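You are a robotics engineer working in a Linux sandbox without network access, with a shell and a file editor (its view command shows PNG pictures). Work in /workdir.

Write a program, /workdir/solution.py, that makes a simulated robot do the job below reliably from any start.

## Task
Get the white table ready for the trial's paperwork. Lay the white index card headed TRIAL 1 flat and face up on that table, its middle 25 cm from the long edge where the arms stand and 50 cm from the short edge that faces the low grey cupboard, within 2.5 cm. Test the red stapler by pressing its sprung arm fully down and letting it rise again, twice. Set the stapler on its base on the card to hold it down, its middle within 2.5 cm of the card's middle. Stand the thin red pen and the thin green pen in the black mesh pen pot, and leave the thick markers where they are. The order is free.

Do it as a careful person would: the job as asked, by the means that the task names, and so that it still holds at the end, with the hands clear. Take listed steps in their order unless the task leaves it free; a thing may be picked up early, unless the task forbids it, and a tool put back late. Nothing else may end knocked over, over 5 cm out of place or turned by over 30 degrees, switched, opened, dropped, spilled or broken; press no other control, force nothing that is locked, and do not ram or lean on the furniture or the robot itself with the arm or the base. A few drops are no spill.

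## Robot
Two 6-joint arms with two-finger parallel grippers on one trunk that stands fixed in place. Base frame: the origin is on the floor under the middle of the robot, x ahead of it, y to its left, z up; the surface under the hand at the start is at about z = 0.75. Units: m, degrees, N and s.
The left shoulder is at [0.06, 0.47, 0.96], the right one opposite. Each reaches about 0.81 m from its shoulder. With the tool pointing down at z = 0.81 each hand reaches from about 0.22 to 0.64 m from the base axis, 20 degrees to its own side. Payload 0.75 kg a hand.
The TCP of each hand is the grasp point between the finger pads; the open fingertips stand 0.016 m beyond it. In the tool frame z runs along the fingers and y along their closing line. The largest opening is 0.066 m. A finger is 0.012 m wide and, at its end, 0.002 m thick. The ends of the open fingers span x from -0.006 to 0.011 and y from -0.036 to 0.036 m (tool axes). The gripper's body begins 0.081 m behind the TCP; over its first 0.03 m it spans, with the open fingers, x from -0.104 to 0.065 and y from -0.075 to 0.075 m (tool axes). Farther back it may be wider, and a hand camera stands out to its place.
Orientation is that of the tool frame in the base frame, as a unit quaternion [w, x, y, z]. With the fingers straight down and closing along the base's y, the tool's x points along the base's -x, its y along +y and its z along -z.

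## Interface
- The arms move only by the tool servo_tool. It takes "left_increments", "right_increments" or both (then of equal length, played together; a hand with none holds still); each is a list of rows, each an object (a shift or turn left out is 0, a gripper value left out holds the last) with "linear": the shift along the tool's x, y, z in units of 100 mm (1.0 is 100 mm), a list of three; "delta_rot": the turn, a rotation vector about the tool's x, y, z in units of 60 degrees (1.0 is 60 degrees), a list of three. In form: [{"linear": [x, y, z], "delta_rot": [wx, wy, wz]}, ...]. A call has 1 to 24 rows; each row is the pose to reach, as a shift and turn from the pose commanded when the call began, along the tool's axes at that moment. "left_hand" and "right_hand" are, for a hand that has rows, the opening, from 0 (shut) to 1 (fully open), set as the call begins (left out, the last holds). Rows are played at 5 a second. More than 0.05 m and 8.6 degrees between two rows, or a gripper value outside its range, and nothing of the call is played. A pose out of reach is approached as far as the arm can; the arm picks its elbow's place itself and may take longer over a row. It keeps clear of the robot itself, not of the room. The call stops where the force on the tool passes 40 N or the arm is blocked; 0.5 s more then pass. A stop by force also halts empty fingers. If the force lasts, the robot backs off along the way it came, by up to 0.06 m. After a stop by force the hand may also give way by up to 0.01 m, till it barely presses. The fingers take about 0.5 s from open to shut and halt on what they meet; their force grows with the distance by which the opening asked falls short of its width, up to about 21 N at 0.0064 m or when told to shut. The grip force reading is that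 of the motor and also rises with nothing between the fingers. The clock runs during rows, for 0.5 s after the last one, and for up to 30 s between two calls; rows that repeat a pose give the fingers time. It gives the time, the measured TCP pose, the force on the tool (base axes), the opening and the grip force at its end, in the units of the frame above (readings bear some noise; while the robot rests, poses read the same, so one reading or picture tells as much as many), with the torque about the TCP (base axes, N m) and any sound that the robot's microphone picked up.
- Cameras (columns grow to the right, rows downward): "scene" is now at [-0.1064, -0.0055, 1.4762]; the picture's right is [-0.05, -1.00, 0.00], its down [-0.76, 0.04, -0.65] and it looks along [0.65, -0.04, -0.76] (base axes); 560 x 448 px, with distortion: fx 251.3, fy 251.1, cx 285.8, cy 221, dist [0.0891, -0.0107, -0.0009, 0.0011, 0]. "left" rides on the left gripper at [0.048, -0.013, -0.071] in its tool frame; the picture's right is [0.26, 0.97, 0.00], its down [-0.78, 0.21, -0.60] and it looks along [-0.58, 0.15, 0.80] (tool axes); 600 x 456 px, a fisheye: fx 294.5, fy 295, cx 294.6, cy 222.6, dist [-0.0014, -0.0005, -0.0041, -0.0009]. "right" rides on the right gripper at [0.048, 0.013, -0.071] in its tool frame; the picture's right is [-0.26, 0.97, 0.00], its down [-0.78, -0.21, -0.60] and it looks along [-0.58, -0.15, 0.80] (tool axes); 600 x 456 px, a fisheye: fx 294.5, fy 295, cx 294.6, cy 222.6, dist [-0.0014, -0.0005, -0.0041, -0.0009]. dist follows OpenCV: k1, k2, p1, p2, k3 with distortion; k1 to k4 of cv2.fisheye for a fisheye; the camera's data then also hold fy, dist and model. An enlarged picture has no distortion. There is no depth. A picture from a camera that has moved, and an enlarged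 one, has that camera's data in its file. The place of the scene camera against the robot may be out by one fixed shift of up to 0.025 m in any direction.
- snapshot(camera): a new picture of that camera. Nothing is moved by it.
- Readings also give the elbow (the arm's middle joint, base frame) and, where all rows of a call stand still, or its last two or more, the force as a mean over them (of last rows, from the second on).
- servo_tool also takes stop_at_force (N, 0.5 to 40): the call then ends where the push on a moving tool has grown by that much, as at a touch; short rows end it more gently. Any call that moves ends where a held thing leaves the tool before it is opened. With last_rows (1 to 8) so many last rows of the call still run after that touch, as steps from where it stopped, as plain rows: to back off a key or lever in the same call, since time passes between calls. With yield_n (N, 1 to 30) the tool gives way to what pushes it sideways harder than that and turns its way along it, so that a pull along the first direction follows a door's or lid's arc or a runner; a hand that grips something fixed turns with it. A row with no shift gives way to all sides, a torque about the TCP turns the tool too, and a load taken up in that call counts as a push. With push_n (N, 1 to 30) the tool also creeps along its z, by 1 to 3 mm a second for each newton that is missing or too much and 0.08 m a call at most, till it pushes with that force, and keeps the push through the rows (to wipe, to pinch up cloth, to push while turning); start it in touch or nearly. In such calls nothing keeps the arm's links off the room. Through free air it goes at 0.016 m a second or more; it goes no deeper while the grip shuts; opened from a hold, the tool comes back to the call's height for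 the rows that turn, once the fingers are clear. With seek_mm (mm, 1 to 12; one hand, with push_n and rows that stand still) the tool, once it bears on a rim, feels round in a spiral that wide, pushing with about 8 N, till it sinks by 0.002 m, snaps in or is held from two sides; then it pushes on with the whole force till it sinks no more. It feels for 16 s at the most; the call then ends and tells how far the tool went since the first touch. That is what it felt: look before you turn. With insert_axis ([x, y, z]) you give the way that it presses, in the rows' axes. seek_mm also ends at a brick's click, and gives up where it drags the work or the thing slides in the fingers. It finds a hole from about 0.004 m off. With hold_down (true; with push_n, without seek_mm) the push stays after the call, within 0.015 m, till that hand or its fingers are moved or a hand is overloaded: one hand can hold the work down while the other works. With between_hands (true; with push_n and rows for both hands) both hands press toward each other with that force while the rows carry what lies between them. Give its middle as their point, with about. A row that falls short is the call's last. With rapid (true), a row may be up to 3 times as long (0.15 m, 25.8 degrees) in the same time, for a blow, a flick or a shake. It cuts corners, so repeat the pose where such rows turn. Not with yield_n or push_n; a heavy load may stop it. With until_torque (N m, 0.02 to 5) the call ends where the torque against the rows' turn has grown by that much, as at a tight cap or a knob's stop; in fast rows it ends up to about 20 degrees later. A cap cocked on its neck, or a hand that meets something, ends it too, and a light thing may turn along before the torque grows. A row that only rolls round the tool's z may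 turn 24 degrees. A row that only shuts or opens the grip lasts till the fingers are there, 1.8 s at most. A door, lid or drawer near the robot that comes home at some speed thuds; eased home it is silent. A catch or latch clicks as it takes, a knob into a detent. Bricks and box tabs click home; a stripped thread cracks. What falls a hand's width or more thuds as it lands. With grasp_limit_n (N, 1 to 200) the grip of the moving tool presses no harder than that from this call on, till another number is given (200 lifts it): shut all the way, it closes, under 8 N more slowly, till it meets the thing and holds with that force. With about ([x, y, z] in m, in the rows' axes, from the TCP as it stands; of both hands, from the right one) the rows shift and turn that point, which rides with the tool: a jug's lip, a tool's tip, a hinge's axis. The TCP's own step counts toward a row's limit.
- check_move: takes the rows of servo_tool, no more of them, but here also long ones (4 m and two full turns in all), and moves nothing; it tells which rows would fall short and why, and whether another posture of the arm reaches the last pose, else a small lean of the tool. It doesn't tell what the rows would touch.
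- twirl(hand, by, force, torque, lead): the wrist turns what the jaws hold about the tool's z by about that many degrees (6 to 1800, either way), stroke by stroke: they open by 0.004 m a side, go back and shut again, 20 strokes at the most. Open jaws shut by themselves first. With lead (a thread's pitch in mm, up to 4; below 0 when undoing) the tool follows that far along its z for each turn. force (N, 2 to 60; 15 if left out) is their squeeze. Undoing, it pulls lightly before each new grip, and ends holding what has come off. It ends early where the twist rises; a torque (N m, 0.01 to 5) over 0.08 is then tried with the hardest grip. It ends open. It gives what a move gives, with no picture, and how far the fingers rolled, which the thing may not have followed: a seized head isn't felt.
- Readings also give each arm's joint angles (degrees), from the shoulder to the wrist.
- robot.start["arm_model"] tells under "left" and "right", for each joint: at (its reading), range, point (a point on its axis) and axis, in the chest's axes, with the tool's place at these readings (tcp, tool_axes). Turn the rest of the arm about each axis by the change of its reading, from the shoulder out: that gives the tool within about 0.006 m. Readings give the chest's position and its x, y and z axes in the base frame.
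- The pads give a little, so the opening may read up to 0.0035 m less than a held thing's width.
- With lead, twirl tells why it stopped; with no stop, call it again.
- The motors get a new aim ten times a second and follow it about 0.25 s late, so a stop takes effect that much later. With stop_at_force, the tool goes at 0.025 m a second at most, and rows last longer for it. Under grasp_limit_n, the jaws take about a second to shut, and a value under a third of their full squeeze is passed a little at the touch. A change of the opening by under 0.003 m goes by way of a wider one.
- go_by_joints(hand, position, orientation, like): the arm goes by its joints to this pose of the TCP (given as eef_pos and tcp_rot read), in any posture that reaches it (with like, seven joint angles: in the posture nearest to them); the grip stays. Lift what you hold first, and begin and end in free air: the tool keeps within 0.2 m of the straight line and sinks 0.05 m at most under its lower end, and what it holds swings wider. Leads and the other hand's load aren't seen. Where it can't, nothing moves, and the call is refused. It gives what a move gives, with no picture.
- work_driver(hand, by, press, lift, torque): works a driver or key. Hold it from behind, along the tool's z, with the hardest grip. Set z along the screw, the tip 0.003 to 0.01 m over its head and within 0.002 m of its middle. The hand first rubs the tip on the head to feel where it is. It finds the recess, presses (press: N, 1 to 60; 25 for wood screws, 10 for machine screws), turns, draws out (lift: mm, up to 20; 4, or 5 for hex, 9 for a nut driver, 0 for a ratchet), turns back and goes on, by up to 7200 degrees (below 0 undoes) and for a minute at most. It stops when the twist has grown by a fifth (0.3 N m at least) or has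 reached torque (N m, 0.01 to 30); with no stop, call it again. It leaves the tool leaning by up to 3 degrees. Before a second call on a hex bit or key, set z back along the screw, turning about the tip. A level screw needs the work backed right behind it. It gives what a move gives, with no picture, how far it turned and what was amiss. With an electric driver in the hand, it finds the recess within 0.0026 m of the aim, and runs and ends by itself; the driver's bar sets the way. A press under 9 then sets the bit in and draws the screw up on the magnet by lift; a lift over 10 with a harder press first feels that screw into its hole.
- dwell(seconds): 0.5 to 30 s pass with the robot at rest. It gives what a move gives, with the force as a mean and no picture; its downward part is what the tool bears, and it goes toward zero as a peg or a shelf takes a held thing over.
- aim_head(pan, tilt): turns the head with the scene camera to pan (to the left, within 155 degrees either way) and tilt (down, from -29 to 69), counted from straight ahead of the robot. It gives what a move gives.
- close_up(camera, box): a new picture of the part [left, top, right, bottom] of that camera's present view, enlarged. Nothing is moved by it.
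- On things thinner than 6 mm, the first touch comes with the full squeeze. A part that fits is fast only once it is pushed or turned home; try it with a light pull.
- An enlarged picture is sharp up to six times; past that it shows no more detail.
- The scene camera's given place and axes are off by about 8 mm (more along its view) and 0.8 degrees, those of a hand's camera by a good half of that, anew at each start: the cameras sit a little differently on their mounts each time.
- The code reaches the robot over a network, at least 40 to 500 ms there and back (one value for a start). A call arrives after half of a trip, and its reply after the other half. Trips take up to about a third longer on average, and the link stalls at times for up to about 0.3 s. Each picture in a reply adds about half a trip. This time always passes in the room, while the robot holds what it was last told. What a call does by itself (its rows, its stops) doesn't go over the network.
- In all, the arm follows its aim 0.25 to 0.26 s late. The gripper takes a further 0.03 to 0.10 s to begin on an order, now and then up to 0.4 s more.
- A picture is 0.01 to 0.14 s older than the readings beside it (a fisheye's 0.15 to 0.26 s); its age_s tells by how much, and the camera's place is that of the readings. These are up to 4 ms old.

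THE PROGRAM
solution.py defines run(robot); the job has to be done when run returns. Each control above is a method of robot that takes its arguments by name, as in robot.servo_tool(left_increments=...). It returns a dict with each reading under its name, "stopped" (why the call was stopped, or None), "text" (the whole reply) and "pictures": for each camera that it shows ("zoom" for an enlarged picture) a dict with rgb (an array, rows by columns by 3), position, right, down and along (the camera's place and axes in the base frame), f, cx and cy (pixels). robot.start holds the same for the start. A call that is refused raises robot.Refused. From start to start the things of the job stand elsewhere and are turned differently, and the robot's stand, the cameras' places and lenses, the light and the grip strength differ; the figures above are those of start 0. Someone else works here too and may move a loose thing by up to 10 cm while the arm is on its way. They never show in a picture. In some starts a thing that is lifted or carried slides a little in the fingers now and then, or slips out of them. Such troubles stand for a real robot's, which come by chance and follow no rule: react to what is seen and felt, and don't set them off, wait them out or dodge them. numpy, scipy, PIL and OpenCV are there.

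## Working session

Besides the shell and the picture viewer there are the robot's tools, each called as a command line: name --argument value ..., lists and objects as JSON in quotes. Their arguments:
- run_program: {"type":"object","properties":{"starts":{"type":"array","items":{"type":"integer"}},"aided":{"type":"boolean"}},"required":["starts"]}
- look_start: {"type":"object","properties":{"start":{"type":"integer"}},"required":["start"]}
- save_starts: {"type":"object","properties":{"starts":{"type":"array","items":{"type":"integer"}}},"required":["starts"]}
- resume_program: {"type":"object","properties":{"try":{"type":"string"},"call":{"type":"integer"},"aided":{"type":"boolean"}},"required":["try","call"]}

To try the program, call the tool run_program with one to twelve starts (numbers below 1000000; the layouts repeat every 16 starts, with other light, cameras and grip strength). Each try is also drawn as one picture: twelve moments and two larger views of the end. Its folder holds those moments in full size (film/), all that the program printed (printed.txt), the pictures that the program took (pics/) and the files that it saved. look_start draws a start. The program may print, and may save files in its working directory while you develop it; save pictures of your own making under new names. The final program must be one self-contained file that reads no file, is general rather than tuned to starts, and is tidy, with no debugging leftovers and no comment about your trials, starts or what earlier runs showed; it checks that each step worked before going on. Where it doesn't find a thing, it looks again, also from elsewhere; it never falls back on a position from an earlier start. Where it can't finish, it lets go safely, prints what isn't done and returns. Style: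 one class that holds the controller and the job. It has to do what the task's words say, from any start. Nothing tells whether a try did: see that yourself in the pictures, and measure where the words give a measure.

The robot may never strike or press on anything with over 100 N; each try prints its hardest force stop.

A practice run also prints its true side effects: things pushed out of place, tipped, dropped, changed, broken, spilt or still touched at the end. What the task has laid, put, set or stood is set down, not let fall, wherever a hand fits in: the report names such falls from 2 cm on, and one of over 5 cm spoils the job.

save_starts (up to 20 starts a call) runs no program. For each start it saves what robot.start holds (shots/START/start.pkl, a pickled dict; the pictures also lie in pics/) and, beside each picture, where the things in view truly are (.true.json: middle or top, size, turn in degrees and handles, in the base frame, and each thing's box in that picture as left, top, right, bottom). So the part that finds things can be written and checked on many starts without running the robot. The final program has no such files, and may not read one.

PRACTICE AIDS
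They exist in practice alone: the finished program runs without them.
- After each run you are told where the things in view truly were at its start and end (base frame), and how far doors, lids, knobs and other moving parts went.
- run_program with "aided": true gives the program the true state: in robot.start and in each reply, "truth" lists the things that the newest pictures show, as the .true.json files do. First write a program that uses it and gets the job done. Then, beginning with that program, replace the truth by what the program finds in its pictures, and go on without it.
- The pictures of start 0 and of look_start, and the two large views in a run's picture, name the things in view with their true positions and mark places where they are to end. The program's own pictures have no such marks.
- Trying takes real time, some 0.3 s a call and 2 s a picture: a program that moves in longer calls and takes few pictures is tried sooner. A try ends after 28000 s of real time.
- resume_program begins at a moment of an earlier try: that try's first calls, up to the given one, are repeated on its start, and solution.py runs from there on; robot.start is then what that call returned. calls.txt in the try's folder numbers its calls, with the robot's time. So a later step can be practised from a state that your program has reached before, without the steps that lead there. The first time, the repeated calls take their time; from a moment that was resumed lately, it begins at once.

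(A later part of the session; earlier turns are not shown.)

View /workdir/dev/m2.png

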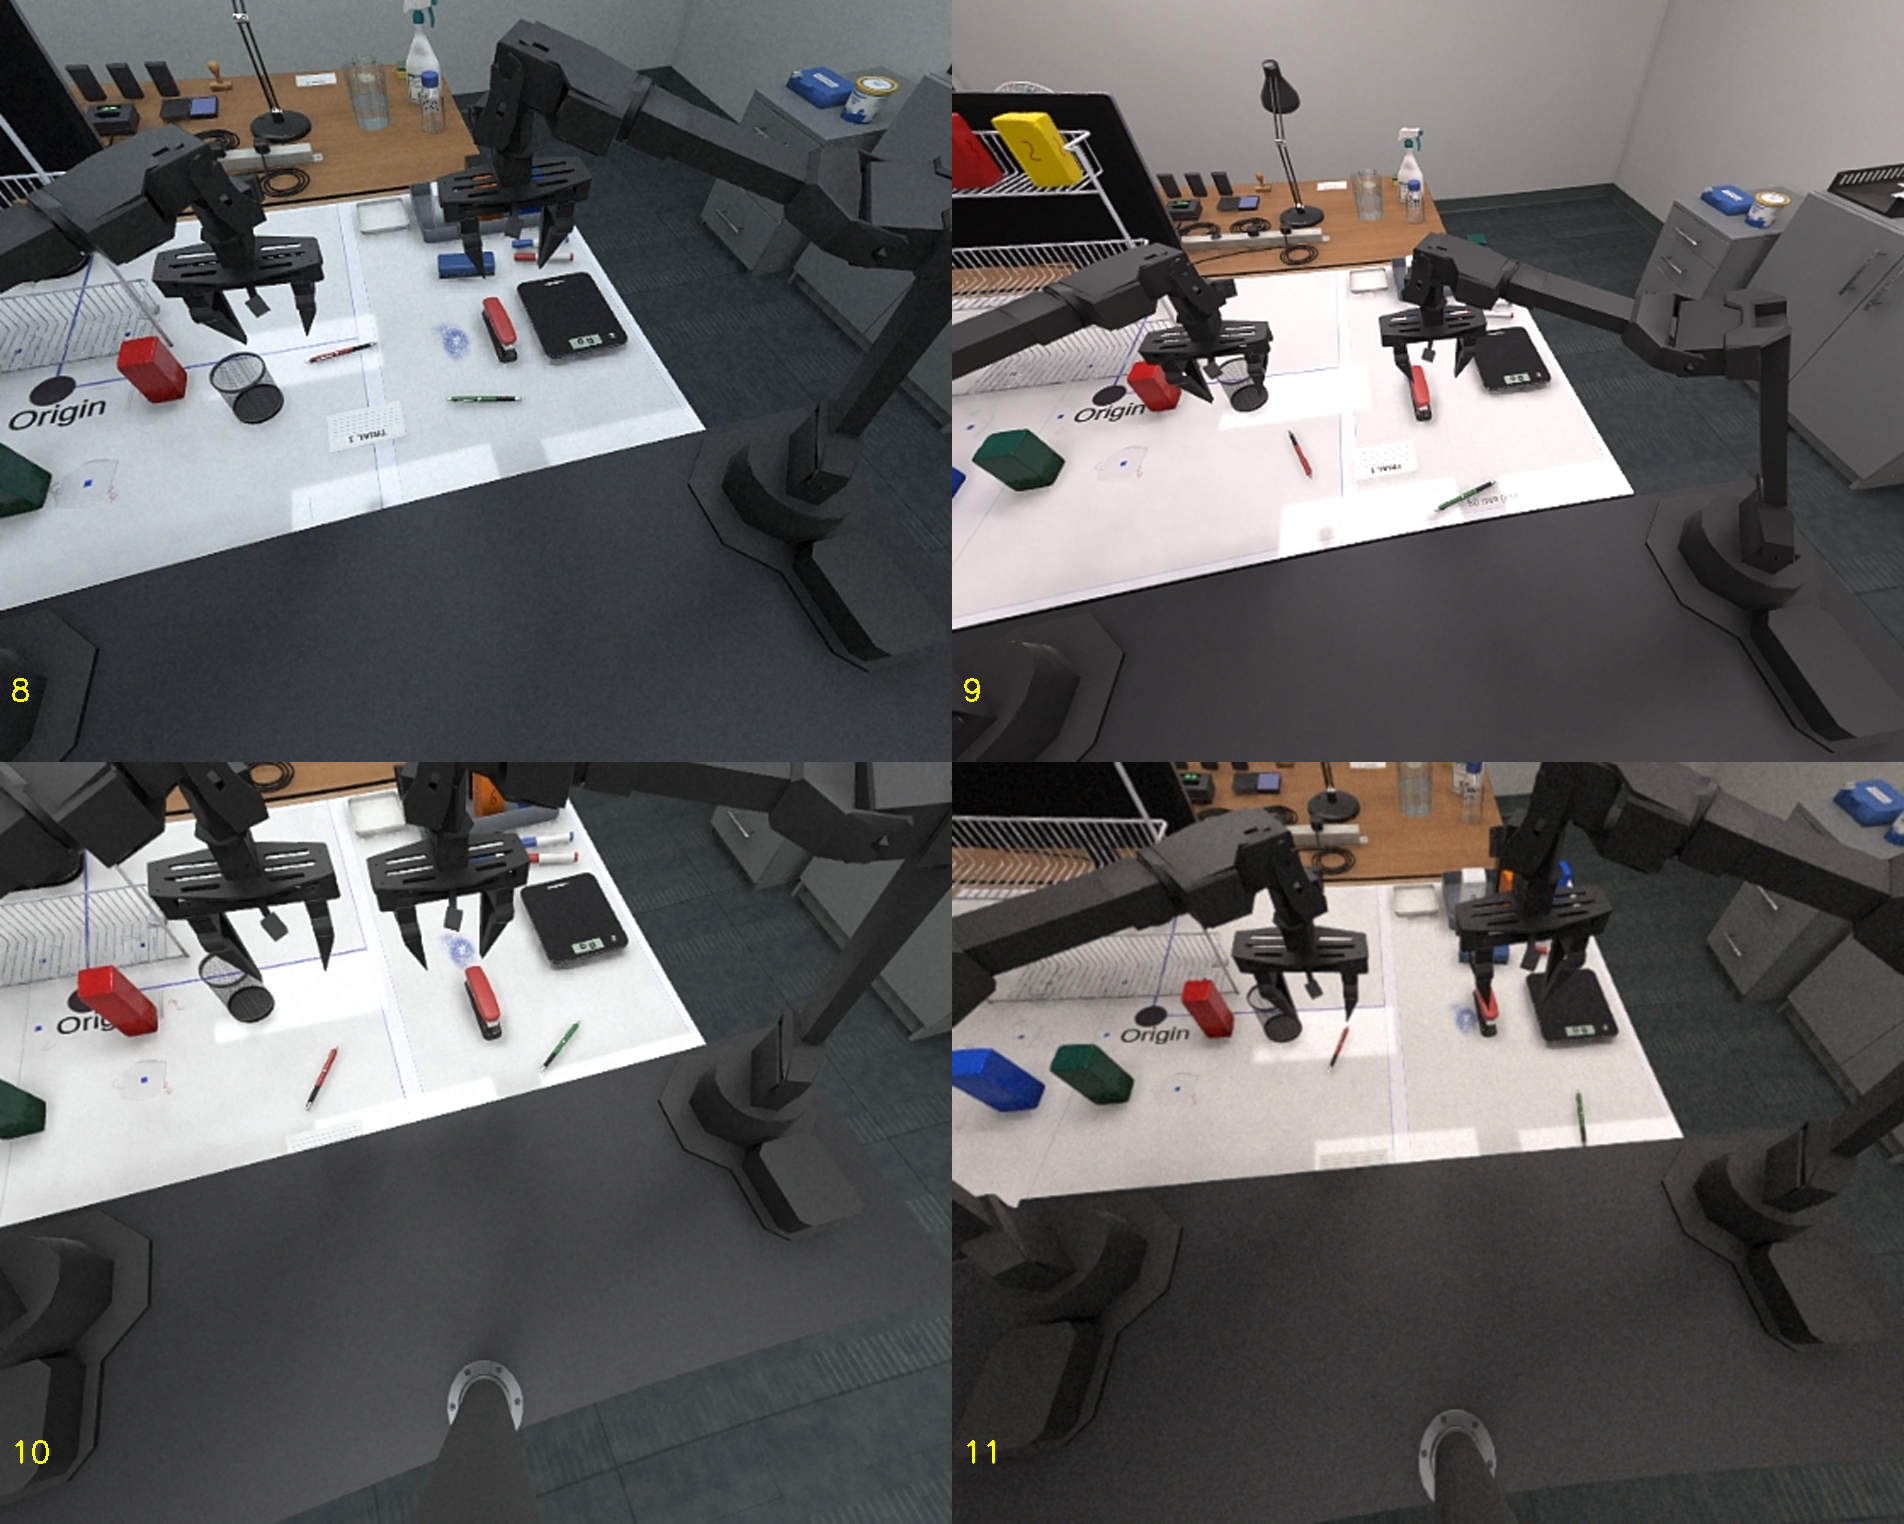

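look_start --start 2

```text
time: 0.0
left_eef_pos: [0.3685, 0.1976, 1.0343]
left_tcp_rot: [-0.004, 0.001, 1.0, 0.003]
left_wrist_force: [1.2, 0.2, -0.8]
left_torque: [-0.01, 0.01, -0.01]
left_grip_width: 0.066
left_finger_force: 0.0
left_joint angles: [41.4, 10.6, 0.0, 81.3, 0.0, 88.7, 41.3]
left_elbow: [0.1451, 0.3951, 1.244]
right_eef_pos: [0.3488, -0.0604, 1.0322]
right_tcp_rot: [-0.005, -0.001, 1.0, -0.006]
right_wrist_force: [1.1, -0.2, 1.1]
right_torque: [-0.03, 0.02, -0.01]
right_grip_width: 0.066
right_finger_force: 0.0
right_joint angles: [54.8, 31.6, 0.0, 49.2, 0.0, 100.0, 54.6]
right_elbow: [0.18, -0.3, 1.184]
chest position: [-0.0001, -0.0002, 0.96]
chest axes: [[1.0, 0.0, 0.0], [0.0, 1.0, 0.0], [0.0, 0.0, 1.0]]
head pan, tilt: [-6.2, 53.1]
pictures: runs/002_start2/pics/000_scene.png, runs/002_start2/pics/000_right.png, runs/002_start2/pics/000_left.png
```

```bash
cd /workdir; python3 -c "
import cv2,numpy as np
ims=[cv2.resize(cv2.imread(f'runs/002_start2/pics/000_{c}.png'),(900,690),interpolation=cv2.INTER_CUBIC) for c in ('right','left')]
cv2.imwrite('dev/a.png',np.hstack(ims))"
```

```text
(no output)
```

View /workdir/dev/a.png

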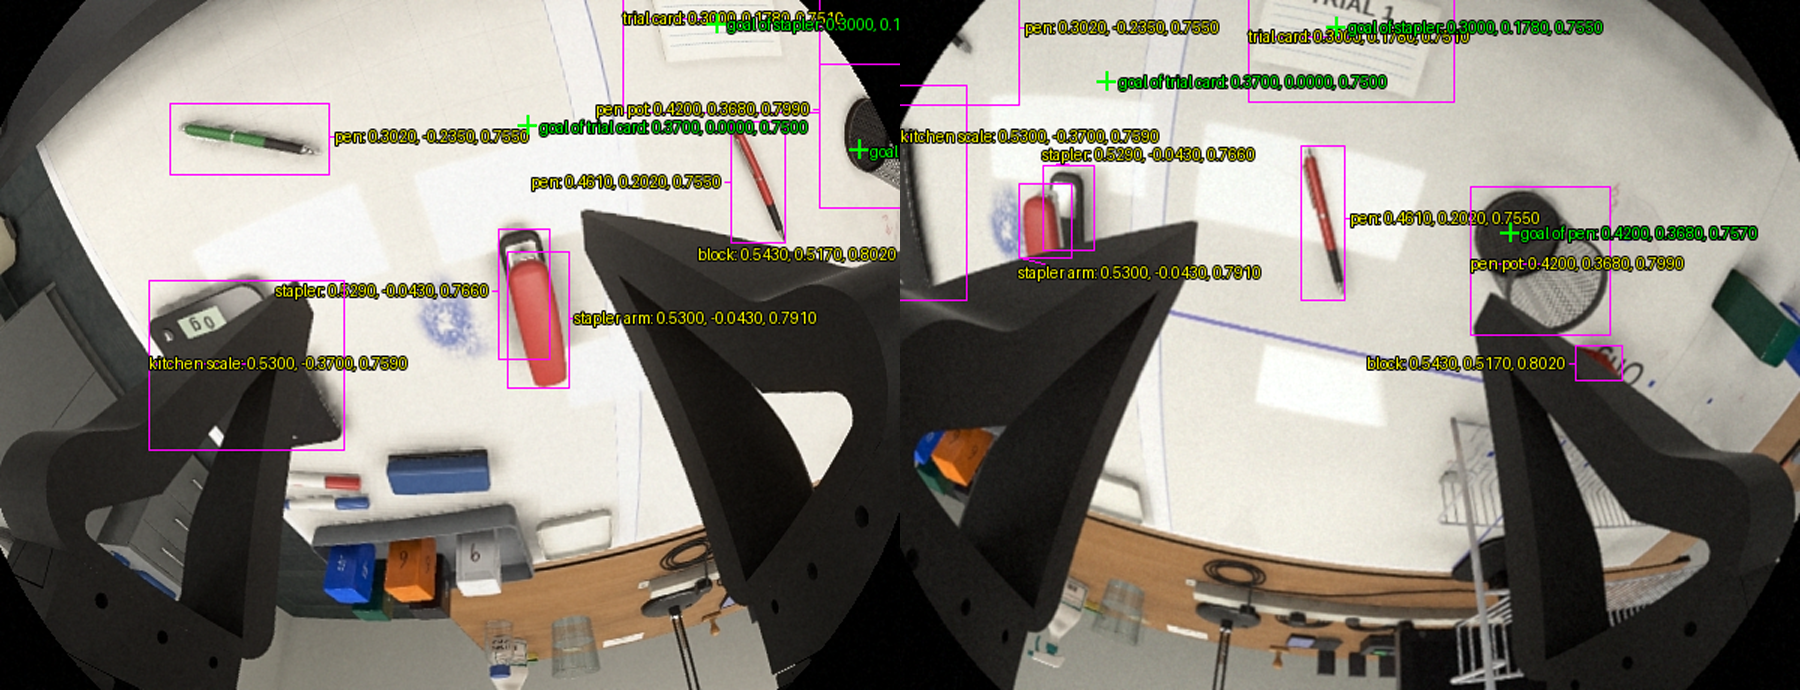

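```bash
cd /workdir; cat > dev/cam.py <<'E'
import numpy as np,cv2,pickle,json
from scipy.spatial.transform import Rotation as Rot
class Cam:
    def __init__(s,p):
        s.rgb=p.get('rgb'); s.pos=np.array(p['position'],float)
        R=np.array([p['right'],p['down'],p['along']],float).T
        u,_,v=np.linalg.svd(R); s.R=u@v
        s.K=np.array([[p['f'],0,p['cx']],[0,p.get('fy',p['f']),p['cy']],[0,0,1.]])
        s.model=p.get('model'); s.dist=np.array(p.get('dist',[0]*5),float)
    def project(s,P):
        P=np.asarray(P,float); sh=P.shape[:-1]
        c=(P.reshape(-1,3)-s.pos)@s.R
        if s.model=='fisheye':
            r=np.hypot(c[:,0],c[:,1])+1e-12; th=np.arctan2(r,c[:,2]); k=s.dist
            d=th*(1+k[0]*th**2+k[1]*th**4+k[2]*th**6+k[3]*th**8)
            d=np.where(th>1.4,9,d)
            x,y=c[:,0]*d/r,c[:,1]*d/r
        else:
            z=np.maximum(c[:,2],1e-6); a,b=c[:,0]/z,c[:,1]/z; r2=np.minimum(a*a+b*b,5); k1,k2,p1,p2,k3=s.dist
            g=1+k1*r2+k2*r2**2+k3*r2**3
            x=a*g+2*p1*a*b+p2*(r2+2*a*a); y=b*g+p1*(r2+2*b*b)+2*p2*a*b
        return np.stack([s.K[0,0]*x+s.K[0,2],s.K[1,1]*y+s.K[1,2]],-1).reshape(sh+(2,))
    def rays(s,uv):
        uv=np.asarray(uv,float).reshape(-1,1,2)
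        n=(cv2.fisheye.undistortPoints(uv,s.K,s.dist[:4]) if s.model=='fisheye' else cv2.undistortPointsIter(uv,s.K,s.dist,None,None,(3,50,1e-9))).reshape(-1,2)
        d=np.c_[n,np.ones(len(n))]@s.R.T
        return d/np.linalg.norm(d,axis=1,keepdims=True)
    def onplane(s,uv,z=.75):
        d=s.rays(uv); return s.pos+d*((z-s.pos[2])/d[:,2:3])
    def top(s,x0,x1,y0,y1,res=.002,z=.75):
        X,Y=np.meshgrid(np.arange(x1,x0,-res),np.arange(y1,y0,-res),indexing='ij')
        uv=s.project(np.stack([X,Y,X*0+z],-1)).astype(np.float32)
        return cv2.remap(s.rgb,uv[...,0],uv[...,1],cv2.INTER_LINEAR)
def corners(t):
    c=np.array(t['centre']);h=np.array(t['size'])/2
    R=Rot.from_euler('z',t['yaw'],degrees=True).as_matrix()
    return np.array([c+R@(h*[a,b,d]) for a in(-1,1) for b in(-1,1) for d in(-1,1)])
E
cat > dev/t1.py <<'E'
import sys; sys.path.insert(0,'dev')
from cam import *
from scipy.optimize import least_squares
np.set_printoptions(precision=1,suppress=True)
for s in range(16):
    d=pickle.load(open(f'shots/{s}/start.pkl','rb'))
    for c in ('scene','left','right'):
        C=Cam(d['pictures'][c]); p0,R0=C.pos.copy(),C.R.copy()
        T=[t for t in json.load(open(f'shots/{s}/pics/000_{c}.true.json'))['things'] if 'box' in t and 'size' in t and 'centre' in t]
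        def f(x):
            C.pos=p0+x[:3]/1000; C.R=Rot.from_rotvec(np.radians(x[3:])).as_matrix()@R0
            r=[]
            for t in T:
                uv=C.project(corners(t)); r+=list(np.r_[uv.min(0),uv.max(0)]-t['box'])
            return np.r_[r,x[:3]/60,x[3:]/10]
        e0=f(np.zeros(6)); r=least_squares(f,np.zeros(6),loss='soft_l1')
        print(s,c,len(T),'rms0 %.1f rms %.1f'%(e0.std(),r.fun.std()),r.x,end=' | ')
    print()
E
python3 dev/t1.py
```

```text
0 scene 5 rms0 3.1 rms 2.1 [-13.1  13.1  -0.4  -0.3  -0.9   0.6] | 0 left 5 rms0 14.6 rms 9.7 [-31.9   3.4 -12.4  -5.2  -1.9   5. ] | 0 right 4 rms0 17.0 rms 16.5 [-96.6 -21.6 -62.1   5.6 -18.   -2.3] | 
1 scene 5 rms0 2.8 rms 1.7 [-26.5   3.6   7.   -1.1  -1.4  -0.5] | 1 left 4 rms0 4.6 rms 4.0 [-29.6  23.6 -18.3  -2.7  -2.6  -2.8] | 1 right 3 rms0 18.9 rms 13.2 [ 28.3 114.9  43.7 -15.4  -0.1  -3.7] | 
2 scene 7 rms0 2.7 rms 2.2 [-22.4  -7.9   3.9   0.2  -0.6  -0. ] | 2 left 7 rms0 17.8 rms 15.3 [-63.   -3.3 -21.7  -1.3 -10.3   0.1] | 2 right 7 rms0 14.9 rms 12.0 [-36.1 -14.    0.9   1.4  -4.2  -3.9] | 
3 scene 5 rms0 4.5 rms 1.7 [-43.   22.1  -9.8   0.1  -2.8   0.1] | 3 left 5 rms0 22.3 rms 13.9 [-46.4  -5.9 -14.8  -5.4  -4.9   5. ] | 3 right 4 rms0 9.7 rms 6.5 [-39.9  59.9 -19.1  -3.1  -5.5  -3. ] | 
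4 scene 6 rms0 2.8 rms 1.9 [  2.1 -15.2  -7.4   0.   -0.2   0.1] | 4 left 6 rms0 19.5 rms 16.2 [-72.    9.8 -51.5  -1.8  -8.7   3.9] | 4 right 5 rms0 16.4 rms 14.7 [  2.2   7.4 -14.3   0.1  -3.5   1. ] | 
5 scene 5 rms0 3.4 rms 2.0 [-42.2  53.6 -13.9  -3.6  -2.2   0.5] | 5 left 4 rms0 12.4 rms 8.6 [-16.1 -32.3 -46.1   5.6  -4.1   6.1] | 5 right 4 rms0 14.5 rms 11.4 [-29.3  47.3 -16.2  -5.1  -5.7   2.2] | 
6 scene 5 rms0 2.2 rms 1.2 [-10.5  34.4   8.6  -1.5  -0.9   0.3] | 6 left 5 rms0 11.4 rms 7.2 [ 14.2 -25.5   1.8   1.9   0.9   7.7] | 6 right 4 rms0 17.5 rms 13.7 [-84.2  35.7  -7.2  -2.7  -8.8  -3.4] | 
7 scene 6 rms0 2.3 rms 1.1 [-17.1  15.1 -15.5  -1.8  -2.2   0.1] | 7 left 5 rms0 9.3 rms 8.6 [ 34.6 -40.9   4.8   6.1   5.4   4.1] | 7 right 6 rms0 13.9 rms 10.9 [-57.8  27.5  -9.9  -3.2  -8.   -4.7] | 
8 scene 6 rms0 2.7 rms 1.1 [-7.9 31.   8.3 -1.6 -0.  -0.1] | 8 left 6 rms0 10.7 rms 9.1 [-51.2  -6.8 -16.5   0.3  -8.3  -0.2] | 8 right 6 rms0 11.2 rms 7.0 [-62.3  36.6 -18.7  -4.3  -9.5  -3.5] | 
9 scene 5 rms0 4.0 rms 1.6 [-92.   65.8 -30.6  -3.6  -5.3  -0.6] | 9 left 5 rms0 14.3 rms 13.7 [-15.2  -4.1   2.8  -0.5  -1.1   0.7] | 9 right 4 rms0 9.6 rms 5.1 [-63.6  41.9  -1.1  -6.3 -11.4  -2.6] | 
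10 scene 5 rms0 3.9 rms 2.7 [-77.4  51.4 -49.5  -2.8  -5.7  -1.5] | 10 left 5 rms0 7.8 rms 6.4 [-45.5  21.3 -29.9  -0.9  -7.9  -0.3] | 10 right 4 rms0 16.0 rms 6.9 [-63.1 104.  -30.8  -7.3  -9.1  -2. ] | 
11 scene 5 rms0 4.2 rms 2.2 [-49.9  49.7 -52.1  -2.3  -4.7   0. ] | 11 left 4 rms0 13.9 rms 7.7 [-29.9  -0.3 -20.8   1.2  -7.4  -3.2] | 11 right 3 rms0 10.3 rms 7.4 [-33.5 123.5 -50.  -14.   -4.7  -1.3] | 
12 scene 5 rms0 5.2 rms 1.9 [-44.7   1.1 -17.3  -0.4  -1.1   0.7] | 12 left 5 rms0 15.7 rms 16.4 [-9.3 -7.1 -5.5  0.8 -0.4 -0.9] | 12 right 5 rms0 17.4 rms 16.5 [-4.   1.2 -3.3  2.5  0.4 -3. ] | 
13 scene 6 rms0 2.4 rms 1.7 [-34.   13.2  -4.5  -1.4  -1.4   0.4] | 13 left 5 rms0 18.1 rms 15.9 [-47.8  18.8 -42.8   0.5 -10.2   2.6] | 13 right 4 rms0 13.1 rms 12.8 [-25.9  64.2 -18.4  -9.4  -4.3  -1.2] | 
14 scene 5 rms0 3.1 rms 1.8 [-20.3  70.1 -20.5  -3.7  -3.2  -1. ] | 14 left 5 rms0 9.7 rms 6.3 [-30.1  24.2 -23.3  -3.3  -6.8  -2.2] | 14 right 3 rms0 14.5 rms 7.8 [-67.4  31.4 -24.9   0.8  -5.2  -3.6] | 
15 scene 5 rms0 2.5 rms 1.7 [-41.3  -3.4 -17.8  -0.8  -1.9   0.3] | 15 left 5 rms0 9.3 rms 6.0 [-43.5   8.5 -18.2  -2.3  -4.8   3.3] | 15 right 4 rms0 15.1 rms 11.9 [ -7.3  71.1 -12.5 -10.4  -2.5   0. ] | 
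```

```bash
cd /workdir; cat > dev/t2.py <<'E'
import sys; sys.path.insert(0,'dev')
from cam import *
np.set_printoptions(precision=4,suppress=True)
for s in (0,5):
  d=pickle.load(open(f'shots/{s}/start.pkl','rb'))
  for h in ('left','right'):
    m=d['arm_model'][h]; P=np.array(m['point']);A=np.array(m['axis']);t=np.array(m['tcp']);T=np.array(m['tool_axes'])
    for i in range(7):
        if i==2: continue
        R=Rot.from_rotvec(-np.radians(m['at'][i])*A[i]/np.linalg.norm(A[i])).as_matrix(); o=P[i].copy()
        P[i+1:]=(P[i+1:]-o)@R.T+o; A[i+1:]=A[i+1:]@R.T; t=R@(t-o)+o; T=T@R.T
    print(s,h);print(np.c_[P,A]);print(t,T)
E
python3 dev/t2.py
```

```text
0 left
[[ 0.06    0.47   -0.048   0.      0.     -1.    ]
 [ 0.06    0.47    0.     -0.      1.      0.    ]
 [ 0.06    0.47    0.      0.      0.      0.    ]
 [ 0.1196  0.47    0.3    -0.      1.      0.    ]
 [ 0.1196  0.47    0.5     0.      0.     -1.    ]
 [ 0.1196  0.47    0.6    -0.0001  0.9999  0.    ]
 [ 0.1197  0.47    0.7047  0.0001  0.0001 -1.    ]]
[0.1196 0.4699 0.7997] [[ 1.     -0.0007  0.0009]
 [ 0.0008  1.      0.0001]
 [-0.0009 -0.0001  1.    ]]
0 right
[[ 0.06   -0.47   -0.0481  0.      0.      1.    ]
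 [ 0.06   -0.47    0.      0.0001  1.      0.    ]
 [ 0.06   -0.47    0.      0.      0.      0.    ]
 [ 0.1196 -0.47    0.3     0.0001  1.      0.    ]
 [ 0.1196 -0.47    0.4999  0.0001  0.      1.    ]
 [ 0.1197 -0.47    0.6     0.0001  1.      0.    ]
 [ 0.1197 -0.47    0.7047  0.0002 -0.0001  1.    ]]
[ 0.1196 -0.47    0.7997] [[ 1.      0.0006  0.0005]
 [-0.0006  1.      0.0001]
 [-0.0006 -0.0001  1.    ]]
5 left
[[ 0.06    0.47   -0.048   0.      0.     -1.    ]
 [ 0.06    0.47    0.     -0.0001  1.      0.    ]
 [ 0.06    0.47    0.      0.      0.      0.    ]
 [ 0.1196  0.47    0.3    -0.0001  1.     -0.    ]
 [ 0.1195  0.47    0.4999 -0.     -0.     -1.    ]
 [ 0.1196  0.47    0.6    -0.0001  1.     -0.    ]
 [ 0.1196  0.47    0.7047 -0.     -0.0001 -1.    ]]
[0.1196 0.47   0.7997] [[ 1.     -0.0008  0.0008]
 [ 0.0008  1.     -0.0001]
 [-0.0008  0.0001  1.    ]]
5 right
[[ 0.06   -0.47   -0.0481  0.      0.      1.    ]
 [ 0.06   -0.47    0.     -0.      1.      0.    ]
 [ 0.06   -0.47    0.      0.      0.      0.    ]
 [ 0.1195 -0.47    0.3    -0.      1.      0.    ]
 [ 0.1194 -0.47    0.5    -0.0001 -0.      1.    ]
 [ 0.1194 -0.47    0.6    -0.0001  1.      0.    ]
 [ 0.1194 -0.4699  0.7047 -0.     -0.      1.    ]]
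[ 0.1193 -0.47    0.7997] [[ 1.      0.001   0.0008]
 [-0.0009  1.      0.    ]
 [-0.0008 -0.      1.    ]]
```

```bash
cd /workdir; cat > dev/base.py <<'E'
import numpy as np, cv2, pickle, time
from scipy.spatial.transform import Rotation as Rot
np.set_printoptions(precision=4,suppress=True,linewidth=200)
DOWN=np.diag([-1.,1,-1])
def rz(a): return Rot.from_euler('z',a,degrees=True).as_matrix()
def lean(az,t):
    a=np.radians(az); return Rot.from_rotvec(np.radians(t)*np.array([np.sin(a),-np.cos(a),0])).as_matrix()
class B:
    def __init__(s,robot):
        s.r=robot; s.log=[]; s.last=robot.start; s.log.append(('start',robot.start))
        s.cmd={h:s.pose(h) for h in('left','right')}
    def pose(s,h):
        q=s.last[h+'_tcp_rot']; return np.array(s.last[h+'_eef_pos']),Rot.from_quat(q,scalar_first=True).as_matrix()
    def call(s,name,tag='',**k):
        r=getattr(s.r,name)(**k); s.log.append((name+':'+tag,r))
        if 'left_eef_pos' in r: s.last=r
        return r
    def rows(s,h,p,R,step=.04,ang=7,hold=0):
        p0,R0=s.cmd[h]; d=R0.T@(np.array(p)-p0); w=Rot.from_matrix(R0.T@R).as_rotvec(degrees=True)
        n=int(max(1,np.ceil(np.linalg.norm(d)/step),np.ceil(np.linalg.norm(w)/ang)))
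        return [dict(linear=list(d*t*10),delta_rot=list(w*t/60)) for t in list(np.arange(1,n+1)/n)+[1]*hold]
    def move(s,h,p,R,grip=None,step=.04,hold=0,tag='',**k):
        rows=s.rows(h,p,R,step,hold=hold)
        if len(rows)>24:
            p0,R0=s.cmd[h]; s.move(h,(p0+p)/2,R0@Rot.from_rotvec(Rot.from_matrix(R0.T@R).as_rotvec()/2).as_matrix(),grip,step,**k)
            return s.move(h,p,R,grip,step,hold,tag,**k)
        k[h+'_increments']=rows
        if grip is not None: k[h+'_hand']=grip
        r=s.call('servo_tool',tag,**k); s.cmd[h]=(np.array(p,float),R)
        s.show(h,tag); return r
    def show(s,h,tag=''):
        r=s.last; pm,Rm=s.pose(h); p,R=s.cmd[h]
        print(f"{r['time']:.1f} {tag} {h} cmd",p,'err',((pm-p)*1000).round(1),Rot.from_matrix(Rm@R.T).as_rotvec(degrees=True).round(1),'F',r[h+'_wrist_force'],'w',r[h+'_grip_width'],r[h+'_finger_force'],'stop',r['stopped'],list(r.get('pictures',{})))
    def save(s): pickle.dump(s.log,open('log.pkl','wb'))
E
cat > dev/e1.py <<'E'
def run(robot):
    b=B(robot)
    def zoom(P,half,tag):
        uv=sc.project(np.array(P))
        return b.call('close_up',tag,camera='scene',box=[float(uv[0]-half),float(uv[1]-half*.8),float(uv[0]+half),float(uv[1]+half*.8)])
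    try:
        r=b.move('left',[.25,.35,1.1],DOWN); print(r['text'],r.keys())
        b.move('right',[.3,-.45,1.1],DOWN)
        r=b.call('aim_head',pan=0,tilt=52); print(r['text'],r.keys())
        r=b.call('snapshot',camera='scene'); print(r['text'],r.keys()); sc=Cam(r['pictures']['scene'])
        r=zoom([.45,0,.75],140,'mid'); print(r['text'],{k:(v if k!='rgb' else v.shape) for k,v in r['pictures']['zoom'].items()})
        zoom([.268,.23,.75],46,'card'); zoom([.516,-.121,.77],46,'stapler')
        r=b.call('check_move',left_increments=b.rows('left',[.15,.2,.77],DOWN)); print(r['text'],{k:v for k,v in r.items() if k!='text'})
        b.move('left',[.37,.2,.83],DOWN,grip=0)
        b.call('snapshot',camera='left')
        for z in (.79,.775,.77,.765,.76,.755,.75):
            b.move('left',[.37,.2,z],DOWN,step=.01,hold=2)
        zoom([.37,.2,.77],46,'tip'); b.call('snapshot',camera='left')
        b.move('left',[.37,.2,.85],DOWN,grip=1)
        b.move('left',[.33,.2,.85],rz(180)@rz(20)@DOWN) if 0 else None
        b.move('left',[.33,.2,.85],rz(-90)@DOWN)
        b.move('left',[.33,.2,.85],rz(-170)@DOWN)
        b.call('snapshot',camera='left')
        b.move('left',[.33,.2,.79],rz(-170)@DOWN)
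        b.call('snapshot',camera='left')
        b.move('right',[.5,-.2,.85],lean(30,15)@rz(90)@DOWN)
        b.call('snapshot',camera='right')
        r=b.call('close_up',camera='right',box=[200,100,400,260]);print({k:(v if k!='rgb' else v.shape) for k,v in r['pictures']['zoom'].items()})
    finally: b.save()
E
cat dev/cam.py dev/base.py dev/e1.py > solution.py
```

```text
(no output)
```

run_program --starts '[0]' --aided true

```text
start 0: the program ran to its end; ended at 38 s after 28 calls; force stops 0; side effects: none; picture: runs/003_start0/film.png
truly, at the start (base frame, m): trial card middle [0.268, 0.23, 0.751], turned 90.0 degrees; work table top [0.43, 0.31, 0.75], turned 0.0 degrees; stapler arm middle [0.517, -0.121, 0.791], turned to -0.0 degrees (shut 0.0, open 9.0); stapler middle [0.516, -0.121, 0.766], turned 0.0 degrees; pen middle [0.523, 0.147, 0.755], turned -104.0 degrees; pen pot middle [0.412, 0.42, 0.799], turned 66.0 degrees; pen middle [0.286, -0.001, 0.755], turned -71.0 degrees
truly, at the end (base frame, m): trial card middle [0.268, 0.23, 0.751], turned 90.0 degrees; work table top [0.43, 0.31, 0.75], turned 0.0 degrees; stapler arm middle [0.517, -0.121, 0.791], turned to -0.0 degrees (shut 0.0, open 9.0); stapler middle [0.516, -0.121, 0.766], turned 0.0 degrees; pen middle [0.523, 0.147, 0.755], turned -104.0 degrees; pen pot middle [0.412, 0.42, 0.799], turned 66.0 degrees; pen middle [0.286, -0.001, 0.755], turned -71.0 degrees; kitchen scale middle [0.58, -0.37, 0.759], turned -90.0 degrees; board eraser middle [0.78, -0.2, 0.766], turned 80.0 degrees; marker pen middle [0.77, -0.38, 0.759], turned 75.0 degrees; marker pen middle [0.825, -0.39, 0.759], turned 84.0 degrees; block middle [0.593, 0.535, 0.802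], turned 0.0 degrees; block middle [0.943, -0.19, 0.805], turned -3.0 degrees
truly, parts that move: stapler arm turns from 0 (shut) to 9 (open) degrees: -0 at the start, -0 to -0 on the way, -0 at the end; kitchen scale tare button slides from 0 (shut) to 2 (open) mm: -0 at the start, -0 to -0 on the way, -0 at the end
e': 'pen', 'centre': [0.523, 0.147, 0.755], 'size': [0.142, 0.012, 0.01], 'yaw': -104.0, 'tilt': 0, 'foot_top_z': [0.75, 0.76]}, {'name': 'pen pot', 'centre': [0.412, 0.42, 0.799], 'size': [0.08, 0.08, 0.098], 'yaw': 66.0, 'tilt': 0, 'foot_top_z': [0.75, 0.848]}, {'name': 'pen', 'centre': [0.286, -0.001, 0.755], 'size': [0.142, 0.012, 0.01], 'yaw': -71.0, 'tilt': 0, 'foot_top_z': [0.75, 0.76]}, {'name': 'kitchen scale tare button', 'centre': [0.494, -0.425, 0.769], 'handles': [[0.494, -0.425, 0.771]], 'moves': 'slides', 'axis': [0.0, 0.0, -1.0], 'now': -0.0, 'shut_open': [0.0, 0.002]}, {'name': 'kitchen scale', 'centre': [0.58, -0.37, 0.759], 'size': [0.17, 0.22, 0.018], 'yaw': -90.0, 'tilt': 0, 'foot_top_z': [0.75, 0.768]}], 'pictures': {}}
10.8  left cmd [0.37 0.2  0.83] err [-2.1  3.8  4.3] [0.  0.1 0.1] F [-8.9, 8.8, 3.4] w 0.0 16.3 stop None []
13.3  left cmd [0.37 0.2  0.79] err [ 3.1 -2.3  5.9] [-0.5 -0.3  0. ] F [0.9, 0.0, 6.1] w 0.0 16.6 stop None []
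15.1  left cmd [0.37  0.2   0.775] err [ 3.2 -2.8  5.8] [-0.3 -0.3  0. ] F [2.2, 0.1, 5.6] w 0.0 16.3 stop None []
16.5  left cmd [0.37 0.2  0.77] err [ 3.3 -3.5  6.3] [-0.5 -0.5  0. ] F [1.0, -0.9, 5.6] w 0.0 16.8 stop None []
18.0  left cmd [0.37  0.2   0.765] err [ 2.9 -3.1  6. ] [-0.5 -0.5  0. ] F [1.9, -1.5, 7.2] w 0.0 16.2 stop None []
19.4  left cmd [0.37 0.2  0.76] err [ 2.5 -2.7  5.8] [-0.3 -0.3  0. ] F [-0.7, 1.7, 5.5] w 0.0 16.4 stop None []
21.0  left cmd [0.37  0.2   0.755] err [ 2.8 -2.6  9.1] [-0.5 -0.5  0. ] F [0.8, 0.5, 14.6] w 0.0 16.8 stop None []
22.4  left cmd [0.37 0.2  0.75] err [ 3.  -2.6 14. ] [-0.5 -0.5  0. ] F [-4.5, 4.4, 26.0] w 0.0 16.5 stop None []
24.8  left cmd [0.37 0.2  0.85] err [ -4.2   1.2 -14. ] [ 1.   1.1 -0.1] F [-0.9, -1.0, -8.7] w 0.0657 0.1 stop None []
28.2  left cmd [0.33 0.2  0.85] err [ 0.4  2.  -8.5] [0.9 1.1 0.6] F [12.6, -10.2, -3.7] w 0.0657 0.1 stop None []
31.5  left cmd [0.33 0.2  0.85] err [-0.5  1.2 -7.6] [1.  0.9 0.3] F [5.4, -5.2, -6.6] w 0.0657 0.1 stop None []
33.2  left cmd [0.33 0.2  0.79] err [ 3.4 -2.6  7.2] [-0.3 -0.5  0.3] F [1.2, -0.6, 5.6] w 0.0657 0.1 stop None []
37.1  right cmd [ 0.5  -0.2   0.85] err [-2.1 -1.7  3.8] [ 0.3  0.3 -0.6] F [-11.2, -7.6, 2.2] w 0.066 0.0 stop None []
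{'position': array([ 0.4711, -0.2575,  0.9131]), 'right': array([-0.943 ,  0.2795, -0.1805]), 'down': array([0.0631, 0.683 , 0.7277]), 'along': array([ 0.3267,  0.6748, -0.6617]), 'f': 796.1, 'cx': 282.2, 'cy': 431.2, 'age_s': 0.217, 'rgb': (600, 600, 3)}
```

```bash
cd /workdir; ls runs/003_start0 runs/003_start0/*/; cut -c1-420 runs/003_start0/printed.txt | head -90
```

```text
runs/003_start0:
calls.txt
film
film.png
log.pkl
pics
printed.txt
solution.py

runs/003_start0/film/:
00_0s.png
01_6s.png
02_6s.png
03_6s.png
04_13s.png
05_19s.png
06_19s.png
07_25s.png
08_31s.png
09_37s.png
10_37s.png
11_38s.png

runs/003_start0/pics/:
000_left.json
000_left.png
000_right.json
000_right.png
000_scene.json
000_scene.png
005_scene.json
005_scene.png
006_zoom.json
006_zoom.png
007_zoom.json
007_zoom.png
008_zoom.json
008_zoom.png
011_left.json
011_left.png
021_zoom.json
021_zoom.png
022_left.json
022_left.png
028_left.json
028_left.png
030_left.json
030_left.png
033_right.json
033_right.png
034_zoom.json
034_zoom.png
1.7  left cmd [0.25 0.35 1.1 ] err [ 3.6 -3.6 -2.4] [-0.1  0.   0.2] F [8.1, -6.9, 5.4] w 0.066 0.0 stop None []
time: 1.7
left_eef_pos: [0.2536, 0.3464, 1.0976]
left_tcp_rot: [0.0, -0.002, 1.0, -0.001]
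left_wrist_force: [8.1, -6.9, 5.4]
left_torque: [-0.25, -0.36, -0.01]
left_grip_width: 0.066
left_finger_force: 0.0
left_joint angles: [32.5, -24.0, 0.0, 106.5, 0.1, 97.5, 32.7]
left_elbow: [0.003, 0.5061, 1.2582]
right_eef_pos: [0.3421, -0.0906, 1.0329]
right_tcp_rot: [-0.004, -0.001, 1.0, -0.008]
right_wrist_force: [-6.3, -8.8, -5.5]
right_torque: [0.2, -0.29, -0.01]
right_grip_width: 0.066
right_finger_force: 0.0
right_joint angles: [53.4, 24.2, 0.0, 61.4, -0.1, 95.5, 53.3]
right_elbow: [0.1659, -0.3281, 1.209]
left joints allow a turn about the tool's z of: [200.0, -140.0]
chest position: [0.0001, 0.0, 0.96]
chest axes: [[1.0, 0.0, 0.0], [0.0, 1.0, 0.0], [0.0, 0.0, 1.0]]
head pan, tilt: [-3.1, 49.3] dict_keys(['stopped', 'text', 'time', 'left_eef_pos', 'left_tcp_rot', 'left_wrist_force', 'left_torque', 'left_grip_width', 'left_finger_force', 'left_joint angles', 'left_elbow', 'right_eef_pos', 'right_tcp_rot', 'right_wrist_force', 'right_torque', 'right_grip_width', 'right_finger_force', 'right_joint angles', 'right_elbow', "left joints allow a turn about the tool's z of", 'chest posi
4.5  right cmd [ 0.3  -0.45  1.1 ] err [ 1.8  2.9 -3. ] [0.8 0.3 0.1] F [9.6, 1.4, 5.1] w 0.066 0.1 stop None []
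time: 5.9
left_eef_pos: [0.2527, 0.3484, 1.0973]
left_tcp_rot: [-0.002, -0.002, 1.0, 0.0]
left_wrist_force: [7.6, -4.4, 1.9]
left_torque: [-0.21, -0.29, 0.04]
left_grip_width: 0.066
left_finger_force: 0.0
left_joint angles: [32.2, -24.3, 0.0, 106.8, 0.1, 97.6, 32.4]
left_elbow: [0.0009, 0.5071, 1.2581]
right_eef_pos: [0.3011, -0.4484, 1.0975]
right_tcp_rot: [-0.004, 0.001, 1.0, 0.009]
right_wrist_force: [9.8, 2.1, 3.8]
right_torque: [-0.11, -0.33, -0.06]
right_grip_width: 0.066
right_finger_force: 0.1
right_joint angles: [4.3, -21.5, 0.0, 104.6, 1.0, 97.3, 4.5]
right_elbow: [0.005, -0.474, 1.2608]
chest position: [0.0001, 0.0, 0.96]
chest axes: [[1.0, 0.0, 0.0], [0.0, 1.0, 0.0], [0.0, 0.0, 1.0]]
head pan, tilt: [0.0, 52.0] dict_keys(['stopped', 'text', 'time', 'left_eef_pos', 'left_tcp_rot', 'left_wrist_force', 'left_torque', 'left_grip_width', 'left_finger_force', 'left_joint angles', 'left_elbow', 'right_eef_pos', 'right_tcp_rot', 'right_wrist_force', 'right_torque', 'right_grip_width', 'right_finger_force', 'right_joint angles', 'right_elbow', 'chest position', 'chest axes', 'head pan, tilt', 'truth', 'pi
taken dict_keys(['stopped', 'text', 'taken', 'truth', 'pictures'])
2.02 times; it has an f, cx and cy of its own {'position': array([-0.1101, -0.    ,  1.4715]), 'right': array([-0.0005, -1.    ,  0.    ]), 'down': array([-0.7882,  0.0004, -0.6154]), 'along': array([ 0.6154, -0.0003, -0.7882]), 'f': 507.6, 'cx': 280.5, 'cy': 221.0, 'age_s': 0.069, 'rgb': (445, 560, 3)}
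left hand would fall short: row 8, 9, 10 (row 8: the arm would meet the robot's body; short by 0.016 m and 0.0 degrees; no clear posture reaches the last pose from here) {'stopped': None, 'left hand would fall short': "row 8, 9, 10 (row 8: the arm would meet the robot's body; short by 0.016 m and 0.0 degrees; no clear posture reaches the last pose from here)", 'truth': [{'name': 'trial card', 'centre': [0.268, 0.23, 
10.8  left cmd [0.37 0.2  0.83] err [-2.1  3.8  4.3] [0.  0.1 0.1] F [-8.9, 8.8, 3.4] w 0.0 16.3 stop None []
13.3  left cmd [0.37 0.2  0.79] err [ 3.1 -2.3  5.9] [-0.5 -0.3  0. ] F [0.9, 0.0, 6.1] w 0.0 16.6 stop None []
15.1  left cmd [0.37  0.2   0.775] err [ 3.2 -2.8  5.8] [-0.3 -0.3  0. ] F [2.2, 0.1, 5.6] w 0.0 16.3 stop None []
16.5  left cmd [0.37 0.2  0.77] err [ 3.3 -3.5  6.3] [-0.5 -0.5  0. ] F [1.0, -0.9, 5.6] w 0.0 16.8 stop None []
18.0  left cmd [0.37  0.2   0.765] err [ 2.9 -3.1  6. ] [-0.5 -0.5  0. ] F [1.9, -1.5, 7.2] w 0.0 16.2 stop None []
19.4  left cmd [0.37 0.2  0.76] err [ 2.5 -2.7  5.8] [-0.3 -0.3  0. ] F [-0.7, 1.7, 5.5] w 0.0 16.4 stop None []
21.0  left cmd [0.37  0.2   0.755] err [ 2.8 -2.6  9.1] [-0.5 -0.5  0. ] F [0.8, 0.5, 14.6] w 0.0 16.8 stop None []
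22.4  left cmd [0.37 0.2  0.75] err [ 3.  -2.6 14. ] [-0.5 -0.5  0. ] F [-4.5, 4.4, 26.0] w 0.0 16.5 stop None []
24.8  left cmd [0.37 0.2  0.85] err [ -4.2   1.2 -14. ] [ 1.   1.1 -0.1] F [-0.9, -1.0, -8.7] w 0.0657 0.1 stop None []
28.2  left cmd [0.33 0.2  0.85] err [ 0.4  2.  -8.5] [0.9 1.1 0.6] F [12.6, -10.2, -3.7] w 0.0657 0.1 stop None []
31.5  left cmd [0.33 0.2  0.85] err [-0.5  1.2 -7.6] [1.  0.9 0.3] F [5.4, -5.2, -6.6] w 0.0657 0.1 stop None []
33.2  left cmd [0.33 0.2  0.79] err [ 3.4 -2.6  7.2] [-0.3 -0.5  0.3] F [1.2, -0.6, 5.6] w 0.0657 0.1 stop None []
37.1  right cmd [ 0.5  -0.2   0.85] err [-2.1 -1.7  3.8] [ 0.3  0.3 -0.6] F [-11.2, -7.6, 2.2] w 0.066 0.0 stop None []
{'position': array([ 0.4711, -0.2575,  0.9131]), 'right': array([-0.943 ,  0.2795, -0.1805]), 'down': array([0.0631, 0.683 , 0.7277]), 'along': array([ 0.3267,  0.6748, -0.6617]), 'f': 796.1, 'cx': 282.2, 'cy': 431.2, 'age_s': 0.217, 'rgb': (600, 600, 3)}
```

View /workdir/runs/003_start0/film.png

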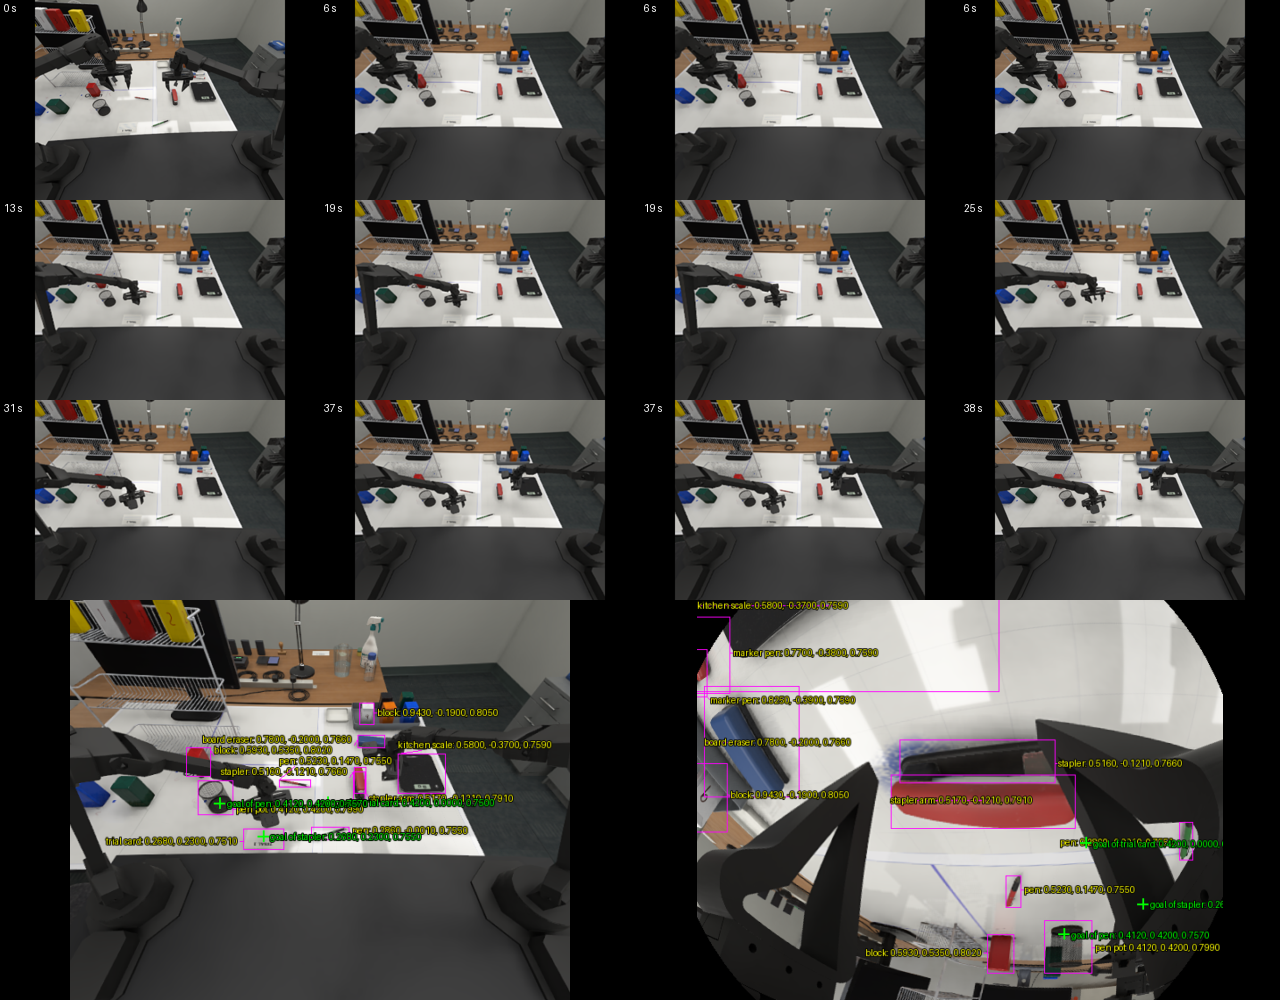

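```bash
cd /workdir; cat > dev/v.py <<'E'
import sys,cv2,numpy as np,glob
# usage: v.py dir cols n n n ...
d=sys.argv[1]; cols=int(sys.argv[2]); ims=[]
for n in sys.argv[3:]:
    f=glob.glob(f'{d}/pics/{int(n):03d}_*.png')[0] if n.isdigit() else glob.glob(f'{d}/{n}')[0]
    im=cv2.imread(f); k=min(600/im.shape[1],470/im.shape[0]); im=cv2.resize(im,None,fx=k,fy=k,interpolation=cv2.INTER_AREA)
    o=np.zeros((470,600,3),np.uint8); o[:im.shape[0],:im.shape[1]]=im
    cv2.putText(o,f.split('/')[-1][:-4],(5,462),0,.6,(0,255,255),2); ims.append(o)
while len(ims)%cols: ims.append(ims[0]*0)
cv2.imwrite('dev/a.png',np.vstack([np.hstack(ims[i:i+cols]) for i in range(0,len(ims),cols)]))
E
python3 dev/v.py runs/003_start0 3 6 7 8 21 11 22 28 30 33
```

```text
(no output)
```

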